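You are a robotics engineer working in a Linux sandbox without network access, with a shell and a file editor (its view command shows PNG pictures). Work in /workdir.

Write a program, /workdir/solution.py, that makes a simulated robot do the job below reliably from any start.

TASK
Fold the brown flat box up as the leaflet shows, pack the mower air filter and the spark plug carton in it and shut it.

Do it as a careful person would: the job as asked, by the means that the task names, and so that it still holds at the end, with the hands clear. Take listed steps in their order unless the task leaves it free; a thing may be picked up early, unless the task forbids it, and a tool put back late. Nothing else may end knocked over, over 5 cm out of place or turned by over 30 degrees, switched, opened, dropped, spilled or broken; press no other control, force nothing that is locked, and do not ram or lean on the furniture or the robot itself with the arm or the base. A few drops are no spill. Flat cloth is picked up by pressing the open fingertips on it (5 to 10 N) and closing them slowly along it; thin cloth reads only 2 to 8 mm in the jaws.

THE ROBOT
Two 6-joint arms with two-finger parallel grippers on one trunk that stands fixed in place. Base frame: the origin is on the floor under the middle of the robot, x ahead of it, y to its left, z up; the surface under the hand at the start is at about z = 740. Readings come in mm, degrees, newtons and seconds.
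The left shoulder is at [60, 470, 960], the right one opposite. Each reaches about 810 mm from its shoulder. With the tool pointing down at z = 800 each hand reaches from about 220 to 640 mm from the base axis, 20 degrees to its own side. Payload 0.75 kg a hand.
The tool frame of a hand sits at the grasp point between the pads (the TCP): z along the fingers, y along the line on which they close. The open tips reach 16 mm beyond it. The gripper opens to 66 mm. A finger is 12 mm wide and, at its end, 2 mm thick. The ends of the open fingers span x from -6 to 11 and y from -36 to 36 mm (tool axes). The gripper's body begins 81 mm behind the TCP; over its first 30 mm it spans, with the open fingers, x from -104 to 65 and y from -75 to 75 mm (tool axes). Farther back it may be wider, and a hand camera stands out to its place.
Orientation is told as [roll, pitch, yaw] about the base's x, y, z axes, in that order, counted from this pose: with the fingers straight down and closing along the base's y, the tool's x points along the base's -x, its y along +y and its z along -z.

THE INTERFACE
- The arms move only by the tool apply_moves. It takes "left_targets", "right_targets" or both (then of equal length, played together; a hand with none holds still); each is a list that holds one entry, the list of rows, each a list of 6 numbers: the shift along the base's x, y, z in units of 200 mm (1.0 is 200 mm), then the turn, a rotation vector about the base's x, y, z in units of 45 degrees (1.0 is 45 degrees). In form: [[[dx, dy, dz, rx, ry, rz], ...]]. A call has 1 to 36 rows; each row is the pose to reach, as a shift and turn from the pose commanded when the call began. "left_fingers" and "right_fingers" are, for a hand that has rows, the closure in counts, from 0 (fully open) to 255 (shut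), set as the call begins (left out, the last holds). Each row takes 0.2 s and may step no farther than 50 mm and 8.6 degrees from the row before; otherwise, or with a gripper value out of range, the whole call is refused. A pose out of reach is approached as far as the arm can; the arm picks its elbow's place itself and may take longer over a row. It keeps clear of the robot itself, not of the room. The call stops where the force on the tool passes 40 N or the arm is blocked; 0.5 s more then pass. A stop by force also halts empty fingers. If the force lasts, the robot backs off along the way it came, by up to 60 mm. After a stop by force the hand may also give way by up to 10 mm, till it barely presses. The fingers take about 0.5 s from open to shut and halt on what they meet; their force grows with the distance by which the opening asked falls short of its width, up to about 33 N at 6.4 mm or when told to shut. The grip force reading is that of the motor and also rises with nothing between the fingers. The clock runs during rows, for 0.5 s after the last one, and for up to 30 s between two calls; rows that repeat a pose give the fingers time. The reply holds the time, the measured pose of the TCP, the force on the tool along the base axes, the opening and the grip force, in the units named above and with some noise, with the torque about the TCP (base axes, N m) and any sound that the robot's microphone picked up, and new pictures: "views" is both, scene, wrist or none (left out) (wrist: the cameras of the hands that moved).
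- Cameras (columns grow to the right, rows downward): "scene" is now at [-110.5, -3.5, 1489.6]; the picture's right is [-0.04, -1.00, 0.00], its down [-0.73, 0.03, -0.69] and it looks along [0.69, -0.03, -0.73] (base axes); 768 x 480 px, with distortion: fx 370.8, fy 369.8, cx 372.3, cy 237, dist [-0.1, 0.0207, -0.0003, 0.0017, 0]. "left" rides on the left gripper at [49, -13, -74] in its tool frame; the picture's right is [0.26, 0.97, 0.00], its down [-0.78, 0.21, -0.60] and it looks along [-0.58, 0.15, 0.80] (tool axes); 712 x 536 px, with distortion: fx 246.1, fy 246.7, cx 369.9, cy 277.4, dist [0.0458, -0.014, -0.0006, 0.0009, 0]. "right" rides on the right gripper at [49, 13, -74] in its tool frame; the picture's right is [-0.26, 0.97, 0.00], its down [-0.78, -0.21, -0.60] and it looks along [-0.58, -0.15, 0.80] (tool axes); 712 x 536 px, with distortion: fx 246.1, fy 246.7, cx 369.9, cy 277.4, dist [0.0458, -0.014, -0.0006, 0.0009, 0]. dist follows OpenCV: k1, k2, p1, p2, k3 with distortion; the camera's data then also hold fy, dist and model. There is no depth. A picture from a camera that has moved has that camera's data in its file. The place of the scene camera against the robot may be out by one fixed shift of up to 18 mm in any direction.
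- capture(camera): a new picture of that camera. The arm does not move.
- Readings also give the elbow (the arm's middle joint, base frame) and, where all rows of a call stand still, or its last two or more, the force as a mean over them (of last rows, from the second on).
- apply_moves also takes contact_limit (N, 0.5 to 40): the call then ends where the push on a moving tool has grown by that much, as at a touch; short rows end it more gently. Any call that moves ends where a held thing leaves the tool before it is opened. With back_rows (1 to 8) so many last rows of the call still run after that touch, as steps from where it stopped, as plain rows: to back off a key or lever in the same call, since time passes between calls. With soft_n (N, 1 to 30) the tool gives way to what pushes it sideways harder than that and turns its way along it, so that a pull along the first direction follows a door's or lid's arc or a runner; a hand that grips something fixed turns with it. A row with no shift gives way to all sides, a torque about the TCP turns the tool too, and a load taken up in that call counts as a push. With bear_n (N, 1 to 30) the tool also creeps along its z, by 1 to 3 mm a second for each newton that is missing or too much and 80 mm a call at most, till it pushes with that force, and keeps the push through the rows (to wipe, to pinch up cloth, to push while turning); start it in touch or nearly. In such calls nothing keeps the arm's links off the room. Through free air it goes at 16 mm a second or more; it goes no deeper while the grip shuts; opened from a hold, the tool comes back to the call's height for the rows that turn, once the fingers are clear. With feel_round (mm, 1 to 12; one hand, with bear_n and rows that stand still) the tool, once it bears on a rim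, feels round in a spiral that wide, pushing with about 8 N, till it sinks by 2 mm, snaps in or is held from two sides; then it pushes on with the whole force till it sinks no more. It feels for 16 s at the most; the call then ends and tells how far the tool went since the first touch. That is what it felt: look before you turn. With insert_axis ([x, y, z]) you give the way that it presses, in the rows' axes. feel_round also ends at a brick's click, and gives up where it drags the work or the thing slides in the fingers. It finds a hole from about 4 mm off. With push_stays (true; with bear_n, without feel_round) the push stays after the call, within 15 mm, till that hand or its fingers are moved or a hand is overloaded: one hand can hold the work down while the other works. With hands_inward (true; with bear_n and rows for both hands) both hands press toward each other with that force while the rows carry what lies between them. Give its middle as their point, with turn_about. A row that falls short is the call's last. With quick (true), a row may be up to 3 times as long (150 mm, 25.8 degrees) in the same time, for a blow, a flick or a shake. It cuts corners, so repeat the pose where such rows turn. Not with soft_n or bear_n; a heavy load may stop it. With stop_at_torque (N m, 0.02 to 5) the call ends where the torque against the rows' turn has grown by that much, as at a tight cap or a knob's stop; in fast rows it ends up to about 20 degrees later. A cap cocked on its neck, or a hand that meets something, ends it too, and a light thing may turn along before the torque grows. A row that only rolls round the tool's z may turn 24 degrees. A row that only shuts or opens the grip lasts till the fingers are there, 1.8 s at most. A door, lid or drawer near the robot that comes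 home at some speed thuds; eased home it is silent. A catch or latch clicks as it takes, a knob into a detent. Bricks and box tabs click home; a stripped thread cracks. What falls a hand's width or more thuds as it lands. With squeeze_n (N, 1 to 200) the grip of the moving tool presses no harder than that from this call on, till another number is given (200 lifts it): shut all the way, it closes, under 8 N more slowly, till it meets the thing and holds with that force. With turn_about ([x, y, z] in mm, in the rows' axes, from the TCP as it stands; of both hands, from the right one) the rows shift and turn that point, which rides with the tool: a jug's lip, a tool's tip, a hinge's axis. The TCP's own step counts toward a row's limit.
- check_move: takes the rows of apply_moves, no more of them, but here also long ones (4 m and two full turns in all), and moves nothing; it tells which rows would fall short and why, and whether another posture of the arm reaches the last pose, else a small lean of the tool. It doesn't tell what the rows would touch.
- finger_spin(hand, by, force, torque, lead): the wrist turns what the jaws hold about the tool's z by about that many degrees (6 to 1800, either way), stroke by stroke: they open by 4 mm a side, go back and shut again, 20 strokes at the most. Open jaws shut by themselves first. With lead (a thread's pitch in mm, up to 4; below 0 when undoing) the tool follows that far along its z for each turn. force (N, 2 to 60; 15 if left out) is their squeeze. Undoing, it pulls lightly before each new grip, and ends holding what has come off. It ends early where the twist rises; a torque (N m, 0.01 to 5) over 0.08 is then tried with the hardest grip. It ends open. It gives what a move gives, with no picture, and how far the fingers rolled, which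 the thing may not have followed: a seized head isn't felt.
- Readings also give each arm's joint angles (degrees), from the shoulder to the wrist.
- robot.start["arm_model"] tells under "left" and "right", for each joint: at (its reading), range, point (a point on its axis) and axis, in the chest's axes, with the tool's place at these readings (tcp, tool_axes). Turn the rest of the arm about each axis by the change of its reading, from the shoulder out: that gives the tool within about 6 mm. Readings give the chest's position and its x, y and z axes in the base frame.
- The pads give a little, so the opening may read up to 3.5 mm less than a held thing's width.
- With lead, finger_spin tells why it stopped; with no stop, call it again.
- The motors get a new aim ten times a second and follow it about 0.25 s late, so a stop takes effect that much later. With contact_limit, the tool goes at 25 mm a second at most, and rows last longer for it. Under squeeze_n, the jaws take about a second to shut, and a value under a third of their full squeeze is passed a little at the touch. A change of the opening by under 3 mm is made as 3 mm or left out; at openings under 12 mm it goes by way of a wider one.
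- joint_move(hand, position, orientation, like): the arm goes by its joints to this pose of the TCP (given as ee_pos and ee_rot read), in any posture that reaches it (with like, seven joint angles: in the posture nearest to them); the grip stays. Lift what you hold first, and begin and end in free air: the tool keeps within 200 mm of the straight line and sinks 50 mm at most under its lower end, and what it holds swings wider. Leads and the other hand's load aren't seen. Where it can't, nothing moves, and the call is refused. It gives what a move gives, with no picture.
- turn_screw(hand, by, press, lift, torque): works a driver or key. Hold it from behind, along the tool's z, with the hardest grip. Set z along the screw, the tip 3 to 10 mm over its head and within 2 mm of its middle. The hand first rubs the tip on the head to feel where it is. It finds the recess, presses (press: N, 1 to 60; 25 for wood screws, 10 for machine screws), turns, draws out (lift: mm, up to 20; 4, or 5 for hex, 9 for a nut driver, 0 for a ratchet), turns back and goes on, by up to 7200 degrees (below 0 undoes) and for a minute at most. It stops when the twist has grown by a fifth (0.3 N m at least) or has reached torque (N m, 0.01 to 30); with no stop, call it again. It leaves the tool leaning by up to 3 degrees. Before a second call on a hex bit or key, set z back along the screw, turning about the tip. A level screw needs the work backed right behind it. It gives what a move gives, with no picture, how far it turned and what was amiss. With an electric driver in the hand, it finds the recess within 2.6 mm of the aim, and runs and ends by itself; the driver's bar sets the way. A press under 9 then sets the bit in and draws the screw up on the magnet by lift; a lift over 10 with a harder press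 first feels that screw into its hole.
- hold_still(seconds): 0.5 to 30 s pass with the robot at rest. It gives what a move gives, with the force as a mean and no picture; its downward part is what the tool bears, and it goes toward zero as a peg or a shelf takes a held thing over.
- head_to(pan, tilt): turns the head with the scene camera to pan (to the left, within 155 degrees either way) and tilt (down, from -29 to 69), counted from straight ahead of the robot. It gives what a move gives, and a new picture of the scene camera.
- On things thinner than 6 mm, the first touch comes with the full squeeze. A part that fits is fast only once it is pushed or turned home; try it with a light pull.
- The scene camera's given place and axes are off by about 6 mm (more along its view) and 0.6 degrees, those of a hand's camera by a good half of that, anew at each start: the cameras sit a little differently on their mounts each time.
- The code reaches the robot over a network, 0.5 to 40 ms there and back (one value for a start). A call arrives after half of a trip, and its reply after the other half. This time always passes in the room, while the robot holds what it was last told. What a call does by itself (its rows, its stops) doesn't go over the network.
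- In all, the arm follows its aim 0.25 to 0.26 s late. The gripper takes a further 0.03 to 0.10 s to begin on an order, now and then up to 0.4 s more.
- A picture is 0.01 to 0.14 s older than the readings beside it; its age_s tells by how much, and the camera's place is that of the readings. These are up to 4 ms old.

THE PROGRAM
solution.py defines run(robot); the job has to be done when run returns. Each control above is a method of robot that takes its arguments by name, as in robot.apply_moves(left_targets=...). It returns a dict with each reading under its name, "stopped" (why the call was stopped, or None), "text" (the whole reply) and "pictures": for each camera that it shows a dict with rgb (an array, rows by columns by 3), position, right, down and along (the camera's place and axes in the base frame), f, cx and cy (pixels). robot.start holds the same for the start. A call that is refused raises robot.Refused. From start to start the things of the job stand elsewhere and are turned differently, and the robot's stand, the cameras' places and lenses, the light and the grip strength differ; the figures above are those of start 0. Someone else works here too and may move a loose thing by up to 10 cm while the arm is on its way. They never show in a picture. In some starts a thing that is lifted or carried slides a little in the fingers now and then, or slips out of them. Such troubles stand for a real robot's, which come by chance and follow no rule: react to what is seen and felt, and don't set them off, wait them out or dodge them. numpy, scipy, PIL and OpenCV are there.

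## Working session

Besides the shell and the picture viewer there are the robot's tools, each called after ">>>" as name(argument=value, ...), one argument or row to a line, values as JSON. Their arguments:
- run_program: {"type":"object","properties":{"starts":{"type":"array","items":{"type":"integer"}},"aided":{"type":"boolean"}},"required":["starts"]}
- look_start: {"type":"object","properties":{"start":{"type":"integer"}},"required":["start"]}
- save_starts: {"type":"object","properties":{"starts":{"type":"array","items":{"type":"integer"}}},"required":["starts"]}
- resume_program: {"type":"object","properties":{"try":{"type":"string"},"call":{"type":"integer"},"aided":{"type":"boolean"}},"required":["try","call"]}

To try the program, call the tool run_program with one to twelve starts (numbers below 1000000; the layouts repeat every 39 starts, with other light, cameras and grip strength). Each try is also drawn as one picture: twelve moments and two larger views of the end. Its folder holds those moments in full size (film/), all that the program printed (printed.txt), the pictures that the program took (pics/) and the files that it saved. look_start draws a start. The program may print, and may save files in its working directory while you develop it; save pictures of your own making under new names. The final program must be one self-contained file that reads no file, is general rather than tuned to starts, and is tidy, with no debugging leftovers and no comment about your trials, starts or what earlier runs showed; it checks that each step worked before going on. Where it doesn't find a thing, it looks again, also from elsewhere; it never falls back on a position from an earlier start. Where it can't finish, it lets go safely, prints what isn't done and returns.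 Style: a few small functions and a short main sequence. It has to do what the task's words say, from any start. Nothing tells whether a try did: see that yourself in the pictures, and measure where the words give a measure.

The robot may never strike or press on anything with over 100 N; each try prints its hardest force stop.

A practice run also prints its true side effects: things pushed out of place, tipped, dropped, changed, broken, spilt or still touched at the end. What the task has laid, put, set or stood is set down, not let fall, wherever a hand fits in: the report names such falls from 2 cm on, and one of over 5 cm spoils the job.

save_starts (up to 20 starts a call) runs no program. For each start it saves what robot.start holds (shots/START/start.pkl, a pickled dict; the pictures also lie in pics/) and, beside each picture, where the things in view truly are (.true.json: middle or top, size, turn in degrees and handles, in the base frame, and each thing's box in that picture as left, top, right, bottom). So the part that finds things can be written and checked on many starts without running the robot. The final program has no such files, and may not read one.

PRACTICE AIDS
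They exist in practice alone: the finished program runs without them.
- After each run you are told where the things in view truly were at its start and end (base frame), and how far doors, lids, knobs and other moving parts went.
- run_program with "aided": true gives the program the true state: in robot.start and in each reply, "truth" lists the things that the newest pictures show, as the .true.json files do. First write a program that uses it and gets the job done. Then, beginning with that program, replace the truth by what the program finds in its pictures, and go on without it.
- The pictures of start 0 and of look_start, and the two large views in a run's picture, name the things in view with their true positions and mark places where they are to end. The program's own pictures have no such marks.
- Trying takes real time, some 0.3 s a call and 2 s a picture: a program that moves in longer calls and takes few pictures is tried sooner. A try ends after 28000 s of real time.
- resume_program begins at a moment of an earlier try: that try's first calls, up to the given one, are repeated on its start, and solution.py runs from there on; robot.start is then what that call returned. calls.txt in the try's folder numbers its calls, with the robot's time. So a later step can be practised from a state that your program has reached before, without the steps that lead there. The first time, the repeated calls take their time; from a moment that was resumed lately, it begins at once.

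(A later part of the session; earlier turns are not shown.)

```bash
cd /workdir; ls; ls dev runs; wc -l dev/*.py
```

```text
dev
pics
runs
shots
solution.py
start0
tmp
dev:
b.sh
base.py
cal.py
dbg.py
dry.py
e1.py
e10.py
e11.py
e12.py
e13.py
e14.py
e15.py
e16.py
e2.py
e3.py
e4.py
e5.py
e6.py
e7.py
e8.py
e9.py
fold.py
fold_old.py
front.py
geom.py
h1.py
h2.py
l.sh
lib0.py
lib1.py
lib2.py
mot.py
mot_old.py
oldfit.py
rect.py
rect2.py
t1.py
t10.py
t11.py
t12.py
t13.py
t14.py
t2.py
t3.py
t4.py
t5.py
t6.py
t7.py
t8.py
t9.py
v.py
view.py
vis.py

runs:
003_start4
004_start28
005_start18
006_start18
007_start4
008_start4
009_start4
010_start4
011_start4
012_start4
013_start4
014_start4
015_start4
016_start4
017_start4
018_start4
019_start4
020_start4
021_start4
022_start4
023_start4
024_start4
025_start4
026_start4
027_start4
028_start4
029_start4
030_start4
031_start4
032_start4
033_start4
034_start4
035_start4
   174 dev/base.py
    57 dev/cal.py
    40 dev/dbg.py
    25 dev/dry.py
    16 dev/e1.py
    28 dev/e10.py
    10 dev/e11.py
    18 dev/e12.py
    13 dev/e13.py
    21 dev/e14.py
     8 dev/e15.py
    14 dev/e16.py
    33 dev/e2.py
    32 dev/e3.py
    11 dev/e4.py
    24 dev/e5.py
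    24 dev/e6.py
    20 dev/e7.py
    26 dev/e8.py
    29 dev/e9.py
   181 dev/fold.py
    97 dev/fold_old.py
    49 dev/front.py
    29 dev/geom.py
    37 dev/h1.py
    12 dev/h2.py
    43 dev/lib0.py
    22 dev/lib1.py
    52 dev/lib2.py
   198 dev/mot.py
   165 dev/mot_old.py
    36 dev/oldfit.py
    18 dev/rect.py
    24 dev/rect2.py
     9 dev/t1.py
    13 dev/t10.py
    13 dev/t11.py
    20 dev/t12.py
    10 dev/t13.py
    13 dev/t14.py
    14 dev/t2.py
    16 dev/t3.py
    24 dev/t4.py
    16 dev/t5.py
    42 dev/t6.py
    15 dev/t7.py
    25 dev/t8.py
    16 dev/t9.py
    16 dev/v.py
    16 dev/view.py
   306 dev/vis.py
  2170 total
```

```bash
cd /workdir; cat dev/base.py dev/mot.py dev/cal.py
```

```text
import numpy as np
import cv2
from scipy.optimize import least_squares
from scipy.spatial.transform import Rotation

TABLE = 740.0
CARD = 3.0


# ---------------------------------------------------------------- geometry

def turn(axis, degrees):
    """Rotation matrix about an axis."""
    return from_rotvec(unit(axis) * degrees)


def pose(rotation=np.eye(3), position=(0, 0, 0)):
    frame = np.eye(4)
    frame[:3, :3], frame[:3, 3] = rotation, position
    return frame


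def about(point, axis, degrees):
    """The motion that turns about an axis through a point."""
    rotation = turn(axis, degrees)
    return pose(rotation, point - rotation @ point)


def apply(frame, points):
    return np.asarray(points, float) @ frame[:3, :3].T + frame[:3, 3]


def unit(vector):
    vector = np.asarray(vector, float)
    return vector / np.linalg.norm(vector, axis=-1, keepdims=True)


def rotvec(rotation):
    return Rotation.from_matrix(rotation).as_rotvec(degrees=True)


def from_rotvec(degrees):
    return cv2.Rodrigues(np.radians(np.asarray(degrees, float)))[0]


def between(a, b, share):
    """The pose that lies this share of the way from a to b."""
    rotation = from_rotvec(rotvec(b[:3, :3] @ a[:3, :3].T) * share) @ a[:3, :3]
    return pose(rotation, a[:3, 3] + (b[:3, 3] - a[:3, 3]) * share)


def gap(a, b):
    """Distance and angle between two poses."""
    return np.linalg.norm(a[:3, 3] - b[:3, 3]), np.linalg.norm(rotvec(b[:3, :3] @ a[:3, :3].T))


def shifted(frame, shift):
    return pose(position=shift) @ frame


inv = np.linalg.inv
X, Y, Z = np.eye(3)
TOOL_DOWN = np.diag([-1.0, 1.0, -1.0])


# ---------------------------------------------------------------- the arms' kinematics

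UPPER_ARM, UPPER_BEND, FOREARM, HAND = 305.9, 11.3, 300.0, 199.7
JOINT_LOW = np.array([-175.0, -104, 2, -175, -105, -175])
JOINT_HIGH = np.array([175.0, 70, 178, 175, 126, 175])
SIDE = {'left': 1, 'right': -1}


def shoulder(hand):
    return np.array([60.0, 470.0 * SIDE[hand], 960.0])


def chain(hand, q):
    """Tool pose, and a point and the axis of each joint, at the joint angles q."""
    s = SIDE[hand]
    r1 = turn(Z, -s * q[0])
    elbow = shoulder(hand) + r1 @ turn(Y, q[1] + UPPER_BEND) @ Z * UPPER_ARM
    r3 = r1 @ turn(Y, q[1] + q[2] - 90)
    wrist = elbow + r3 @ X * FOREARM
    r5 = r3 @ turn(X, -s * q[3]) @ turn(Y, q[4])
    r6 = r5 @ turn(X, -s * q[5])
    tool = pose(r6 @ turn(Y, 90), wrist + r6 @ X * HAND)
    points = np.array([shoulder(hand), shoulder(hand), elbow, wrist, wrist, wrist])
    axes = np.array([-s * Z, r1 @ Y, r1 @ Y, -s * r3 @ X, r5 @ Y, -s * r6 @ X])
    return tool, points, axes


def forward(hand, q):
    return chain(hand, q)[0]


def inverse(hand, tool, like=None):
    """Joint angles (elbow up) that reach a tool pose, nearest to `like`; None if it is too far."""
    s = SIDE[hand]
    arm = tool[:3, 3] - tool[:3, 2] * HAND - shoulder(hand)
    reach = np.linalg.norm(arm)
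    if reach > UPPER_ARM + FOREARM - 0.01:
        return None
    q1 = -s * np.degrees(np.arctan2(arm[1], arm[0]))
    inner = np.degrees(np.arccos((UPPER_ARM ** 2 + FOREARM ** 2 - reach ** 2) / (2 * UPPER_ARM * FOREARM)))
    lift = np.degrees(np.arcsin(FOREARM * np.sin(np.radians(inner)) / reach))
    q2 = np.degrees(np.arccos(arm[2] / reach)) - lift - UPPER_BEND
    q3 = 180 - inner + UPPER_BEND
    rest = (turn(Z, -s * q1) @ turn(Y, q2 + q3 - 90)).T @ tool[:3, :3] @ turn(Y, -90)
    q5 = np.degrees(np.arccos(np.clip(rest[0, 0], -1, 1)))
    q4 = -s * np.degrees(np.arctan2(rest[1, 0], -rest[2, 0]))
    q6 = -s * np.degrees(np.arctan2(rest[0, 1], rest[0, 2]))
    options = [np.array([q1, q2, q3, q4, q5, q6]),
               np.array([q1, q2, q3, q4 - 180 * np.sign(q4), -q5, q6 - 180 * np.sign(q6)])]
    if like is None:
        return options[0]
    for q in options:
        q[[3, 5]] += 360 * np.round((like[[3, 5]] - q[[3, 5]]) / 360)
    return min(options, key=lambda q: np.abs(q - like).sum())


def read_pose(reply, hand):
    rotation = Rotation.from_euler('xyz', reply[hand + '_ee_rot'], degrees=True).as_matrix()
    return pose(rotation @ TOOL_DOWN, reply[hand + '_ee_pos'])


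def read_joints(reply, hand):
    return np.delete(np.array(reply[hand + '_joint angles'], float), 2)


# ---------------------------------------------------------------- the box

def mirrored(half):
    return half + [(-x, y) for x, y in reversed(half)]


def box_panels():
    """name: (parent, point on the crease, crease axis, outline) in the flat box's frame: the origin is under
    the middle of the bottom, y points to the lid, and a positive angle folds a panel up."""
    panels = {
        'bottom': (None, (0, 0), X, mirrored([(91.5, -81.5), (91.5, 81.5)])),
        'front': ('bottom', (0, -81.5), -X, mirrored([(93.2, -130.5), (93.2, -87), (91.5, -81.5)])),
        'rim': ('front', (0, -130.5), -X, mirrored([(89, -137.3), (89, -130.5)])),
        'inner': ('rim', (0, -137.3), -X, mirrored([(33, -184.7), (34.7, -187.7), (66.3, -187.7), (68, -184.7),
                                                    (85.7, -184.7), (88.7, -137.3)])),
        'back': ('bottom', (0, 81.5), X, mirrored([(91.5, 81.5), (91.5, 130.5)])),
        'lid': ('back', (0, 130.5), X, mirrored([(88.3, 130.5), (88.3, 283.5)])),
        'flap': ('lid', (0, 283.5), X, mirrored([(82.7, 283.5), (71, 324.3)])),
    }
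    for s, tag in ((1, '+'), (-1, '-')):
        def sided(outline):
            return [(s * x, y) for x, y in outline][::s]
        panels['side' + tag] = ('bottom', (s * 91.5, 0), -s * Y,
                                sided([(91.5, -78.3), (140.7, -78.3), (140.7, 78.3), (91.5, 78.3)]))
        panels['front ear' + tag] = ('side' + tag, (0, -78.3), -X,
                                     sided([(95, -138.3), (128.7, -138.3), (138.7, -118.3), (138.7, -78.3), (95, -78.3)]))
        panels['back ear' + tag] = ('side' + tag, (0, 78.3), X,
                                    sided([(95, 78.3), (138.7, 78.3), (138.7, 114.3), (128.7, 134.3), (95, 134.3)]))
        panels['wing' + tag] = ('lid', (s * 87, 0), -s * Y,
                                sided([(88.3, 136.7), (98, 140), (106, 146), (113, 154), (121, 167), (128.3, 181),
                                       (128.3, 261), (88.3, 276)]))
    return {name: (parent, np.array([*point, CARD / 2]), axis, np.array(outline, float))
            for name, (parent, point, axis, outline) in panels.items()}


PANELS = box_panels()


def panel_frames(folds):
    """For each panel the motion from its flat place to its folded one."""
    frames = {None: np.eye(4)}
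    for name, (parent, point, axis, _) in PANELS.items():
        frames[name] = frames[parent] @ about(point, axis, folds.get(name, 0.0))
    return frames


# ---------------------------------------------------------------- moving

class Trouble(Exception):
    """A step did not work and cannot be mended."""


COMPLIANCE = np.array([0.37, 0.2, 0.22, 0.6, 0.4, 0.6])  # degrees that each joint gives for 1 N m


def joint_torques(hand, joints, force, point=(0, 0, 0), torque=np.zeros(3)):
    """The torque (N m) on each joint from a force at a point of the tool, and from a torque on it."""
    tool, points, axes = chain(hand, joints)
    return np.cross(axes, apply(tool, point) - points) @ force / 1000 + axes @ torque


def gravity(hand, joints):
    """Roughly the torque (N m) that the arm's weight puts on each joint."""
    tool, points, axes = chain(hand, joints)
    masses = ((0.8, (points[0] + points[2]) / 2, 1), (0.9, (points[2] + points[3]) / 2, 2), (0.9, apply(tool, [-10, 0, -110]), 5))
    return np.array([sum(mass * np.cross(centre - points[j], -Z) @ axes[j] / 102 for mass, centre, last in masses if j <= last)
                     for j in range(6)])


def jacobian(hand, joints):
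    """The tool's shift (base axes) and turn (its own axes) for one degree of each joint."""
    tool, points, axes = chain(hand, joints)
    return np.vstack([np.radians(np.cross(axes, tool[:3, 3] - points)).T, (axes @ tool[:3, :3]).T])


class Arm:
    """One arm. Its joints come to rest off their command, by a bias, a sag under the arm's weight and a play from
    friction. A Kalman filter learns these, and the error of `aim`, the commanded pose; the rows make up for them."""

    def __init__(self, hand, belief, reply):
        self.hand, self.belief, self.contact = hand, belief, np.zeros(3)
        self.read(reply)
        self.lag = np.array([[-0.1, 0, 0, 0, -0.1, 0], [0, 0.2, 0.06, 0.6, 0.3, 0], [0.15, 1.0, 0.45, 0.2, 0.2, 0.2]])
        self.cov = np.diag(np.r_[[0.1, 0.3, 0.3, 0.1, 0.1, 0.1], [0, 0.05, 0.08, 0.2, 0.2, 0],
                                 [0.05, 0.2, 0.15, 0.07, 0.07, 0.07], np.zeros(6)] ** 2)
        self.restart()

    def restart(self):
        """At the start and after a stop, the command is known only from where the arm stands and how it strains."""
        self.wanted, self.way, self.travel = self.joints, np.zeros(6), np.zeros(6)
        self.press = 0.0
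        self.aim = forward(self.hand, self.joints - (self.lag * self.causes(self.joints)).sum(0) - COMPLIANCE * self.strain)
        self.doubt_aim()

    def doubt_aim(self):
        self.cov[18:, :] = self.cov[:, 18:] = 0
        self.cov[18:, 18:] = np.diag([2.5, 2.5, 3, 0.5, 0.5, 0.3]) ** 2

    def causes(self, joints):
        return np.array([np.ones(6), gravity(self.hand, joints), -self.way * max(0.45, 1 - self.press / 30)])

    def tool(self):
        """Where the tool truly is."""
        return forward(self.hand, self.joints + self.belief[self.hand + ' joints'])

    def goal(self):
        """Where the tool was last asked to be."""
        return forward(self.hand, self.wanted + self.belief[self.hand + ' joints'])

    def solve(self, path, joints=None):
        """The joint readings along a path of true tool poses; None if the arm cannot follow it."""
        zero = self.belief[self.hand + ' joints']
        joints, result = self.wanted if joints is None else joints, []
        for tool in path:
            following = inverse(self.hand, tool, joints + zero)
            if following is None:
                note('Traceback: too far', tool[:3, 3], tool[:3, 2])
                return None
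            following = following - zero
            if ((following < JOINT_LOW + [3, 3, 16, 3, 3, 3]).any() or (following > JOINT_HIGH - 3).any()
                    or np.abs(following - joints).max() > 30):
                note('Traceback: limit', joints, following, tool[:3, 3])
                return None
            joints = following
            result.append(joints)
        return result

    def rows(self, course, press):
        """The rows for a course of joint readings, while the point `contact` bears down with `press` newtons."""
        start, rows = self.aim, []
        for joints in course:
            step = joints - self.wanted
            self.travel = np.where(step * self.travel >= 0, self.travel + step, step)
            self.way = np.clip(self.way + step / 0.12, -1, 1)
            self.cov[range(6), range(6)] += np.array([1, 6, 6, 2, 3, 2]) ** 2 * 1e-4 * min(np.abs(step[:5]).max(), 3)
            self.wanted = joints
            self.press += np.clip(press - self.press, -8, 5)
            give = COMPLIANCE * joint_torques(self.hand, joints, -Z * self.press, self.contact)
            aim = forward(self.hand, joints + give - (self.lag * self.causes(joints)).sum(0))
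            distance, angle = gap(self.aim, aim)
            self.aim = between(self.aim, aim, 1 / max(1, distance / 49, angle / 8.4))
            rows.append([*(self.aim[:3, 3] - start[:3, 3]) / 200, *rotvec(self.aim[:3, :3] @ start[:3, :3].T) / 45])
        return rows

    def read(self, reply):
        self.joints = inverse(self.hand, read_pose(reply, self.hand), read_joints(reply, self.hand))
        if self.joints is None:
            self.joints = read_joints(reply, self.hand)
        self.opening = reply[self.hand + '_grip_width']
        self.strain = joint_torques(self.hand, self.joints, reply[self.hand + '_contact_force'], torque=reply[self.hand + '_torque'])

    def learn(self):
        """After a move through free air: learns from the joints that moved how far they trail."""
        moved = (np.abs(self.way) == 1) & (np.abs(self.travel) > 0.2)
        sent, causes = inverse(self.hand, self.aim, self.joints), self.causes(self.joints)
        if sent is None or not moved.any():
            return
        slopes = np.hstack([*map(np.diag, causes), np.linalg.pinv(jacobian(self.hand, sent))])[moved]
        surprise = (self.joints - sent - (self.lag * causes).sum(0))[moved]
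        gain = self.cov @ slopes.T @ inv(slopes @ self.cov @ slopes.T + np.eye(moved.sum()) * 0.07 ** 2)
        change = gain @ surprise
        self.cov -= gain @ slopes @ self.cov
        self.lag += change[:18].reshape(3, 6)
        self.lag[2] = np.clip(self.lag[2], 0.05, 2.0)
        self.aim = shifted(self.aim @ pose(from_rotvec(change[21:])), change[18:21])


def sample(start, waypoints, speed):
    """Poses, one for each row, along straight lines through the waypoints at `speed` mm a row, easing in at the end."""
    corners = [start, *waypoints]
    lengths = [max(d / speed, a / min(5.5, speed * 0.5), 1e-6) for d, a in map(gap, corners, corners[1:])]
    marks = np.r_[0, np.cumsum(lengths)]
    easing = [d for d in (1.5 / speed, 5 / speed, 12 / speed, 24 / speed) if d < min(1.6, marks[-1] * 0.8) and speed > 3]
    steady = marks[-1] - max(easing, default=0)
    times = np.r_[np.linspace(0, steady, int(np.ceil(steady)) + 1)[1:], marks[-1] - np.array([0, *easing][-2::-1])]
    legs = np.clip(np.searchsorted(marks, times) - 1, 0, len(lengths) - 1)
    return [between(corners[i], corners[i + 1], (t - marks[i]) / lengths[i]) for i, t in zip(legs, times)]


class Rig:
    """The robot with what is known about it and about the box."""

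    def __init__(self, robot):
        self.robot, self.reply, self.belief = robot, robot.start, Belief()
        self.arms = {hand: Arm(hand, self.belief, robot.start) for hand in SIDE}

    def play(self, courses, fingers=None, free=True, press=0.0, **options):
        """Plays courses of joint readings, for one hand or both together."""
        count = max(max(len(course), int(abs(press - self.arms[hand].press) / 5) + 1) for hand, course in courses.items())
        courses = {hand: [course[min(i, len(course) - 1)] for i in range(count + 1)] for hand, course in courses.items()}
        for first in range(0, count + 1, 36):
            call = {hand + '_targets': [self.arms[hand].rows(course[first:first + 36], press)] for hand, course in courses.items()}
            call.update({hand + '_fingers': int(round(255 * (1 - width / 66))) for hand, width in (fingers or {}).items()})
            self.reply = self.robot.apply_moves(**call, **options)
            for arm in self.arms.values():
                arm.read(self.reply)
            for hand in courses: KD.append((hand,self.reply['stopped'],self.arms[hand].aim,self.arms[hand].joints,self.arms[hand].strain,self.arms[hand].way))
            if self.reply['stopped'] or 'out of reach' in self.reply['text']:
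                for hand in courses:
                    self.arms[hand].restart()
                note('stopped', self.reply['stopped'] or [l for l in self.reply['text'].splitlines() if 'out of reach' in l])
                return False
        for hand in courses if free and not press else ():
            self.arms[hand].learn()
        return True

    def move(self, hand, *waypoints, speed=28.0, fingers=None, free=True, settle=None, **options):
        """Moves the tool through true poses; with `settle`, goes on until it is that near to the last one."""
        arm = self.arms[hand]
        course = arm.solve(sample(arm.goal(), waypoints, speed))
        if course is None:
            raise Trouble(f'the {hand} arm cannot follow its path')
        done = self.play({hand: course}, None if fingers is None else {hand: fingers}, free, **options)
        for _ in range(4 if done and settle else 0):
            if gap(arm.tool(), arm.goal())[0] < settle:
                break
            arm.wanted = arm.joints
            self.play({hand: [course[-1]]})
        told(self, hand)
        return done

    def swing(self, hand, tool, *onward, **options):
        """Goes to a pose in free air by turning each joint evenly, never below the move's lower end; then straight on."""
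        start, end = self.arms[hand].wanted + self.belief[hand + ' joints'], inverse(hand, tool)
        if end is None:
            raise Trouble(f'the {hand} arm cannot reach')
        path = [forward(hand, start + (end - start) * share) for share in np.linspace(0, 1, 11)]
        floor = min(apply(path[0], PAD)[2], apply(tool, PAD)[2])
        return self.move(hand, *[raised(step, floor) for step in path[1:]], *onward, **options)

    def look(self, camera, reaches=(12, 8, 5, 3, 3), creases=(), angles=()):
        """Takes a picture and fits the box to it, trying `angles` on the `creases`. Returns how many edge points agree."""
        belief, reply = self.belief, {**self.reply, **self.robot.capture(camera=camera)}
        view = View(reply['pictures'][camera])
        before = belief.x.copy(), belief.cov.copy()
        agreed = belief.update(camera, view, reply, reaches, carried_by(creases))
        if creases:
            belief.scan(camera, view, reply, creases, angles)
            belief.loosen('box', [1.5, 1.5, 0.5])
            agreed = belief.update(camera, view, reply, (5, 3, 3))
        keep_look(self, camera, reply, before, agreed)
        return agreed


# ---------------------------------------------------------------- getting to know the arms

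def tool_frame(pointing, jaw, position=(0, 0, 0)):
    """The tool's pose with the fingers along `pointing` and its y as near to `jaw` as can be."""
    z = unit(pointing)
    y = unit(jaw - z * (z @ jaw))
    return pose(np.array([np.cross(y, z), y, z]).T, position)


def park(hand):
    return pose(TOOL_DOWN, [340, 400 * SIDE[hand], 1000])


def survey_poses(rig, hand):
    """Tool poses of varied lean and roll from which the hand's camera sees the flat box."""
    arm, middle = rig.arms[hand], apply(rig.belief.box(), [0, 20 + 50 * SIDE[hand], 0])
    heading = unit((middle - shoulder(hand)) * [1, 1, 0])
    across = np.cross(Z, heading)
    poses = []
    for lean, swing, roll in ((10, 0, 20), (45, 25, -50), (20, -25, 70), (35, 0, 0), (5, 15, -20)):
        pointing = turn(heading, swing * SIDE[hand]) @ turn(across, -lean) @ -Z
        frame = tool_frame(pointing, turn(Z, roll * SIDE[hand]) @ across)
        sight = frame[:3, :3] @ unit([-0.25, 0, 1])
        place = middle - sight * 130 / -sight[2]
        place[0] = np.clip(place[0], 290 + 120 * pointing[0], 440)
        for _ in range(40):
            joints = inverse(hand, shifted(frame, place))
            if joints is not None and joints[2] > 40:
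                break
            place = place + unit((shoulder(hand) - place) * [0.3, 1, 0]) * 10
        poses.append(shifted(frame, place))
    return poses


def survey(rig):
    """Finds the flat box and learns the arms' and cameras' errors from it."""
    belief = rig.belief
    for hand in SIDE:
        view = View(rig.robot.start['pictures'][hand])
        shift = mount_shift(view, inv(read_pose(rig.robot.start, hand)) @ view.pose)
        belief.expect(hand + ' mount', [*shift, 0, 0, 0], [0.7, 0.7, 1.0, 0.25, 0.25, 0.25])
    rig.play({hand: arm.solve(sample(arm.goal(), [park(hand)], 28)) for hand, arm in rig.arms.items()})
    reply = rig.robot.head_to(pan=3, tilt=54)
    belief.expect('box', find_flat_box(View(reply['pictures']['scene'])), [20, 20, 4])
    belief.update('scene', View(reply['pictures']['scene']), reply)
    for hand in SIDE:
        for count, tool in enumerate(survey_poses(rig, hand)):
            try:
                rig.move(hand, tool)
            except Trouble:
                note('skip')
                continue
            rig.look(hand, (40, 25, 12, 6, 3, 3) if count < 3 else (12, 6, 3, 3))
        note(hand, belief[hand + ' joints'], belief.doubt(hand + ' joints'), belief[hand + ' mount'], *rig.arms[hand].lag)
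        rig.move(hand, park(hand))
```

```bash
cd /workdir; cat dev/fold.py dev/front.py dev/h2.py dev/lib2.py dev/e15.py
```

```text
# ---------------------------------------------------------------- handling card

PAD = np.array([3.8, 0, 16])  # the middle of the shut fingers' end, in the tool's frame
CLEAR = TABLE + 110  # a height for the fingertips that clears the box while its lid lies flat


def sind(degrees):
    return np.sin(np.radians(degrees))


def cosd(degrees):
    return np.cos(np.radians(degrees))


def tip(opening, finger):
    """The end of one finger (-1 or 1) in the tool's frame."""
    return PAD + Y * finger * (opening / 2 + 2)


def placed(frame, local, point):
    """The pose, turned as `frame`, that puts a point of the tool on a place."""
    return pose(frame[:3, :3], np.asarray(point, float) - frame[:3, :3] @ local)


def raised(tool, height=CLEAR):
    return shifted(tool, Z * max(0.0, height - apply(tool, PAD)[2]))


def crease_frame(name, along=0.0):
    """A frame on a flat panel's crease, in the box's frame: x points out over the panel, z up."""
    _, point, axis, _ = PANELS[name]
    outward = np.cross(Z, axis)
    return pose(np.array([outward, np.cross(Z, outward), Z]).T, point + np.abs(axis) * along)


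def panel_pose(rig, name, **folds):
    """The motion from a panel's place in the flat box to its place in the room."""
    return rig.belief.box() @ panel_frames({**rig.belief.folds(), **folds})[name]


def bearing(force):
    """Options of a move that keeps pressing straight down."""
    return dict(press=force, bear_n=force, push_stays=True, insert_axis=[0, 0, -1])


def bear(rig, hand, tool, contact, force, opening):
    """Sets a point of the tool down on what lies under it at this pose, and bears on it."""
    arm = rig.arms[hand]
    arm.contact = contact
    rig.swing(hand, raised(tool), shifted(tool, Z * 30), fingers=opening)
    rig.move(hand, shifted(tool, Z * 6), settle=2.0)
    rig.move(hand, tool, speed=3, free=False)
    rig.move(hand, tool, press=force)


def lift_off(rig, hand, height=45.0):
    """Ends a press by going straight up."""
    arm = rig.arms[hand]
    rig.move(hand, shifted(arm.goal(), Z * height), speed=10, free=False)
    arm.restart()


def watch(rig, hand, creases=(), angles=(), spread=(6, 6, 2)):
    rig.belief.loosen('box', spread)
    n = rig.look(hand, (28, 16, 9, 5, 3), creases, angles)
    cl(rig, hand)
    return n


def pivot(arm, axis, degrees):
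    """Poses that turn the tool about the point with which it bears."""
    start = arm.goal()
    return [about(apply(start, arm.contact), axis, degrees * share) @ start for share in np.linspace(0, 1, 5)[1:]]


def hold_down(rig, hand, point, lean, force):
    """Presses the shut fingers, leaning toward their own arm, on a point of the box's bottom plane."""
    frame = tool_frame([0, -SIDE[hand] * sind(lean), -cosd(lean)], -SIDE[hand] * -X)
    tool = rig.belief.box() @ placed(frame, PAD, [*point, CARD])
    bear(rig, hand, tool, PAD, force, 0)
    rig.move(hand, tool, **bearing(force))


def pinch(rig, name, along, width, angle, inset, top, hand='left'):
    """Raises a panel with one hand: the inner fingertip holds the card down inside the crease, the outer finger
    bears on the panel's edge, and the hand leans over to `top` degrees. A steep panel is then squeezed flat."""
    arm, first = rig.arms[hand], angle < 6
    crease = rig.C = rig.belief.box() @ crease_frame(name, along)
    flip = np.sign(crease_frame(name)[:2, 0].sum())
    span = inset + width * cosd(angle) + CARD / 2 * sind(angle)
    opening, lean = min(max(span + 8, inset + 20), 66), -2.8 if first else -1.0
    force, squeeze = (24, 16) if first else (21, 11)
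    frame = tool_frame([sind(lean), 0, -cosd(lean)], flip * X)
    tool = crease @ placed(frame, tip(opening, -flip), [-inset - 2, 0, CARD / 2])
    bear(rig, hand, tool, tip(opening, -flip), force, opening)
    rig.move(hand, shifted(tool, crease[:3, 0] * (span - opening) / 2), fingers=0, squeeze_n=squeeze, speed=1, **bearing(force))
    steps = round(top / 16)
    for _ in range(steps):
        arm.contact = tip(arm.opening, -flip)
        if not rig.move(hand, *pivot(arm, crease[:3, 1], (lean - top) / steps), speed=6, **bearing(force)):
            break
        peek(rig, hand)
    if arm.opening < 0.75 * width:
        rig.move(hand, arm.goal(), fingers=0, squeeze_n=18, **bearing(force))
        peek(rig, hand, 'nut')
    rig.robot.hold_still(seconds=15 if arm.opening < 0.75 * width else 6)
    peek(rig, hand, 'held')
    rig.move(hand, arm.goal(), **bearing(7))
    while arm.opening < 62:
        opening = min(66, arm.opening + 14)
        rig.move(hand, shifted(arm.goal(), flip * arm.goal()[:3, 1] * (opening - arm.opening) / 2), fingers=opening, **bearing(7))
    arm.contact = tip(66, -flip)
    if top > 20:
        rig.move(hand, *pivot(arm, crease[:3, 1], top - 20), speed=8, **bearing(7))
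    lift_off(rig, hand)
    rig.move(hand, raised(placed(tool, PAD, apply(arm.tool(), PAD))))


def crease_up(rig, name, along, width, wanted, inset=18, top=49):
    """Pinches a panel up, again and again, until it rests at `wanted` degrees or more."""
    for _ in range(5):
        angle = rig.belief[name]
        if angle >= wanted:
            return
        if angle < 6:
            pinch(rig, name, along, width, angle, min(60 - width, 12), 18)
        else:
            pinch(rig, name, along, width, angle, min(inset, 57 - width * cosd(angle)), top)
        watch(rig, 'left', [name], np.arange(0, 120, 3.0))
    raise Trouble(f'the {name} does not stay up')


def face_grip(rig, name, point, pointing, flip):
    """The tool's pose for a grip on both faces of a panel; point and pointing are given in the flat box."""
    return panel_pose(rig, name) @ placed(tool_frame(pointing, flip * Z), PAD, [*point, CARD / 2])


def take_wall(rig, hand, tool, squeeze=25):
    rig.swing(hand, raised(tool), shifted(tool, -tool[:3, 2] * 30), fingers=26)
    rig.move(hand, tool, settle=1.5)
    rig.move(hand, tool, fingers=0, squeeze_n=squeeze, free=False)
    return 0.5 < rig.arms[hand].opening < 5


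def leave_wall(rig, hand):
    arm = rig.arms[hand]
    rig.move(hand, arm.goal(), fingers=24, free=False)
    rig.move(hand, shifted(arm.goal(), -arm.goal()[:3, 2] * 35), raised(arm.goal()), free=False)


def carry_box(rig, x, y, yaw):
    """Slides the box to a place by its far side wall."""
    tool = face_grip(rig, 'side+', (120, 0), -X, -1)
    note('grip', take_wall(rig, 'left', tool))
    box = rig.belief.box()
    rig.move('left', *[between(box, pose(turn(Z, yaw), [x, y, TABLE]), share) @ inv(box) @ tool for share in (0.25, 0.5, 0.75, 1)], speed=8, settle=1.5)
    rig.belief.expect('box', [x, y, yaw], [3, 3, 2])
    leave_wall(rig, 'left')
    watch(rig, 'left')


def fold_ear(rig, name, over=160):
    s, end = (1 if name[-1] == '+' else -1), (1 if name.startswith('back') else -1)
    arm, start = rig.arms['left'], rig.belief[name]
    crease = panel_pose(rig, 'side' + name[-1]) @ crease_frame(name)

    def arc(tool, first, last):
        return [about(crease[:3, 3], -crease[:3, 1], a - start) @ tool for a in np.linspace(first, last, int(abs(last - first) / 10) + 2)]
    grips = [face_grip(rig, name, (s * 121, end * 110), -s * X, flip) for flip in (1, -1)]
    tool = min(grips, key=lambda tool: abs(inverse('left', arc(tool, start, over / 2)[-1])[5]))
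    rig.C = rig.belief.box()
    note('grip', take_wall(rig, 'left', tool))
    rig.move('left', *arc(tool, start, over), speed=10, free=False)
    peek(rig, 'left')
    rig.robot.hold_still(seconds=15)
    rig.move('left', *arc(tool, over, 0.56 * over), speed=10, free=False)
    rig.belief.expect(name, 0.56 * over, 5)
    leave_wall(rig, 'left')
    watch(rig, 'left')


def chain_point(front, upper, inset):
    """A point (box frame) on the inner wall's outer face, `inset` from its edge, at these angles of the front
    wall and of the two creases above it together."""
    return apply(panel_frames({'front': front, 'rim': upper / 2, 'inner': upper / 2})['inner'], [0, -184.7 + inset, 0])


def roll_front(rig):
    arm, box = rig.arms['right'], rig.belief.box()
    rig.C = box

    def at(point, lean, opening, finger):
        return box @ placed(tool_frame([0, sind(lean), -cosd(lean)], Y), PAD + Y * finger * opening / 2, point)

    hold_down(rig, 'left', (0, 30), 35, 20)
    peek(rig, 'scene')
    bear(rig, 'right', at([0, -196, 1.5], 45, 66, -1), tip(66, -1), 3, 66)
    peek(rig, 'right')
    rig.move('right', at([0, -180, 1.5], 45, 66, -1), speed=4, press=3)
    peek(rig, 'right')
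    rig.move('right', *[at(chain_point(a, 8 + a / 4, 5 + a / 4), 45, 66, -1) for a in (10, 20, 30, 40)], speed=8, free=False)
    peek(rig, 'right')
    rig.move('right', *[at(chain_point(a, 8 + a / 4, 15), 45, 30, -1) for a in (50, 60, 70, 80, 90)], speed=8, fingers=30, free=False)
    peek(rig, 'scene')
    rig.move('right', *[at(chain_point(93, a, 15), 45, 30, -1) for a in (40, 50, 60, 70, 80)], speed=8, free=False)
    peek(rig, 'scene')
    rig.robot.hold_still(seconds=10)
    save_state(rig, 'f')
    lift_off(rig, 'left')
    rig.swing('left', raised(rig.arms['left'].goal()), park('left'))
    peek(rig, 'scene')
    point = chain_point(93, 80, 15)
    rig.move('right', at(point, 45, 0, 0), fingers=0, speed=8, free=False)
    rig.move('right', at(point, 10, 0, 0), speed=8, free=False)
    peek(rig, 'scene')
    for opening in (20, 40, 60):
        rig.move('right', at(point, 10, opening, 1), fingers=opening, free=False)
    peek(rig, 'scene')
    for upper, opening in ((100, 58), (120, 50), (140, 38)):
        rig.move('right', at(chain_point(90, upper, 15), (140 - upper) / 6, opening, 1), fingers=opening, speed=6, free=False)
        peek(rig, 'right')
    rig.move('right', at([0, -78, 20], 0, 0, 0), fingers=0, squeeze_n=200, speed=6, free=False)
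    note([l for l in rig.reply['text'].splitlines() if 'sound' in l or 'click' in l], rig.reply.keys())
    peek(rig, 'right')
    rig.move('right', arm.goal(), fingers=30, free=False)
    peek(rig, 'right')
    rig.move('right', raised(arm.goal()))
    watch(rig, 'right')

def cheat(rig,o,box=True):
    """set crease angles (and rough box pose) from truth (dev)"""
    for t in o['truth']:
        if t['name'][15:] in TN: rig.belief.expect(TN[t['name'][15:]],t['now'],1.0 if abs(t['now'])>2 else 1e-3)
        if t['name']=='brown flat box' and box: rig.belief.expect('box',[*t['centre'][:2],t['yaw']],[3,3,1])
def cl(rig,hand):
    o=LOG[-1]['reply']
    if 'truth' not in o: return
    cheat(rig,o);n=rig.belief.update(hand,View(o['pictures'][hand]),o,(10,5,3,3))
    LOG[-1]['cheat']=(rig.belief.x.copy(),rig.belief.cov.copy())
    note('  cheat',n,rig.belief['box'])

import pickle,os
np.set_printoptions(precision=1,suppress=True,linewidth=220)
LOG=[];KD=[]
def told(rig,hand):
    arm=rig.arms[hand];C=getattr(rig,'C',None)
    if C is None: C=rig.belief.box()
    T=inv(C)@arm.tool();G=inv(C)@arm.goal()
    tips=apply(T,[[0,-arm.opening/2,16],[0,arm.opening/2,16]])
    note(hand[0],'tips',*(tips if arm.opening>1 else tips[:1]),'z',(T[:3,2]*57.3).round(1),'err',(T-G)[:3,3],'P',round(arm.press),'F',(np.array(rig.reply[hand+'_contact_force'])@C[:3,:3]).round(),'w',arm.opening,rig.reply[hand+'_grasp_force'],'t',rig.reply['clock'])
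TXT=open('log.txt','w')
def note(*a):
    print(*a,file=TXT); TXT.flush()
TN={'right side':'side+','left side':'side-','front wall':'front','wall top':'rim','inner wall':'inner','back wall':'back','lid':'lid','lid flap':'flap',
 'right front ear':'front ear+','left front ear':'front ear-','right back ear':'back ear+','left back ear':'back ear-','right lid wing':'wing+','left lid wing':'wing-'}
def tru(o):
    f={TN[t['name'][15:]]:t['now'] for t in o.get('truth',[]) if t['name'][15:] in TN}
    b=[t for t in o.get('truth',[]) if t['name']=='brown flat box']
    return (f"{b[0]['centre']} {b[0]['yaw']:.0f} t{b[0]['tilt']} " if b else '')+' '.join(f'{k}={f[k]:.1f}' for k in NAMES if k in f and abs(f[k])>0.7)
def keep_look(rig,camera,reply,before,agreed):
    b=rig.belief
    LOG.append(dict(camera=camera,reply=reply,before=before,after=(b.x.copy(),b.cov.copy())))
    note('LOOK',len(LOG)-1,camera,agreed,b.last[3:] if agreed else '',b['box'],' '.join(f'{k}={v:.0f}' for k,v in b.folds().items() if abs(v)>0.7),'| TRUE',tru(reply))
def peek(rig,camera='scene',tag=''):
    o={**rig.reply,**rig.robot.capture(camera=camera)};b=rig.belief
    LOG.append(dict(camera=camera,reply=o,before=(b.x.copy(),b.cov.copy()),after=(b.x.copy(),b.cov.copy())))
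    note('PEEK',len(LOG)-1,tag,o['clock'],tru(o))
    return o
def dump():
    pickle.dump(LOG,open('log.pkl','wb'));pickle.dump(KD,open('kd.pkl','wb'))
def save_state(rig,name,**extra):
    d=dict(x=rig.belief.x,cov=rig.belief.cov,arms={h:{k:v for k,v in a.__dict__.items() if k!='belief'} for h,a in rig.arms.items()},extra=extra,rig={k:v for k,v in rig.__dict__.items() if k not in('robot','reply','belief','arms')})
    pickle.dump(d,open(f'state_{name}.pkl','wb'));note('STATE',name,'calls',rig.robot.n,'clock',rig.reply['clock'])
def load_state(rig,path):
    d=pickle.load(open(path,'rb'))
    rig.belief.x,rig.belief.cov=d['x'],d['cov']
    for h,a in rig.arms.items(): a.__dict__.update(d['arms'][h])
    rig.__dict__.update(d['rig'])
    return d['extra']
class Counted:
    def __init__(s,r): s.r=r;s.n=0;s.start=r.start;s.Refused=r.Refused
    def __getattr__(s,k):
        f=getattr(s.r,k)
        def g(*a,**kw):
            s.n+=1;return f(*a,**kw)
        return g
def run(robot):
    import traceback
    rig=Rig(Counted(robot))
    try: main(rig)
    except Exception: note(traceback.format_exc())
    dump()
def main(rig):
    load_state(rig,'/workdir/runs/035_start4/state_d.pkl')
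    pinch(rig,'rim',4,54.2,0,6,36)
    watch(rig,'left')
    carry_box(rig,310,120,0)
    save_state(rig,'e')
    roll_front(rig)
    save_state(rig,'g')
```

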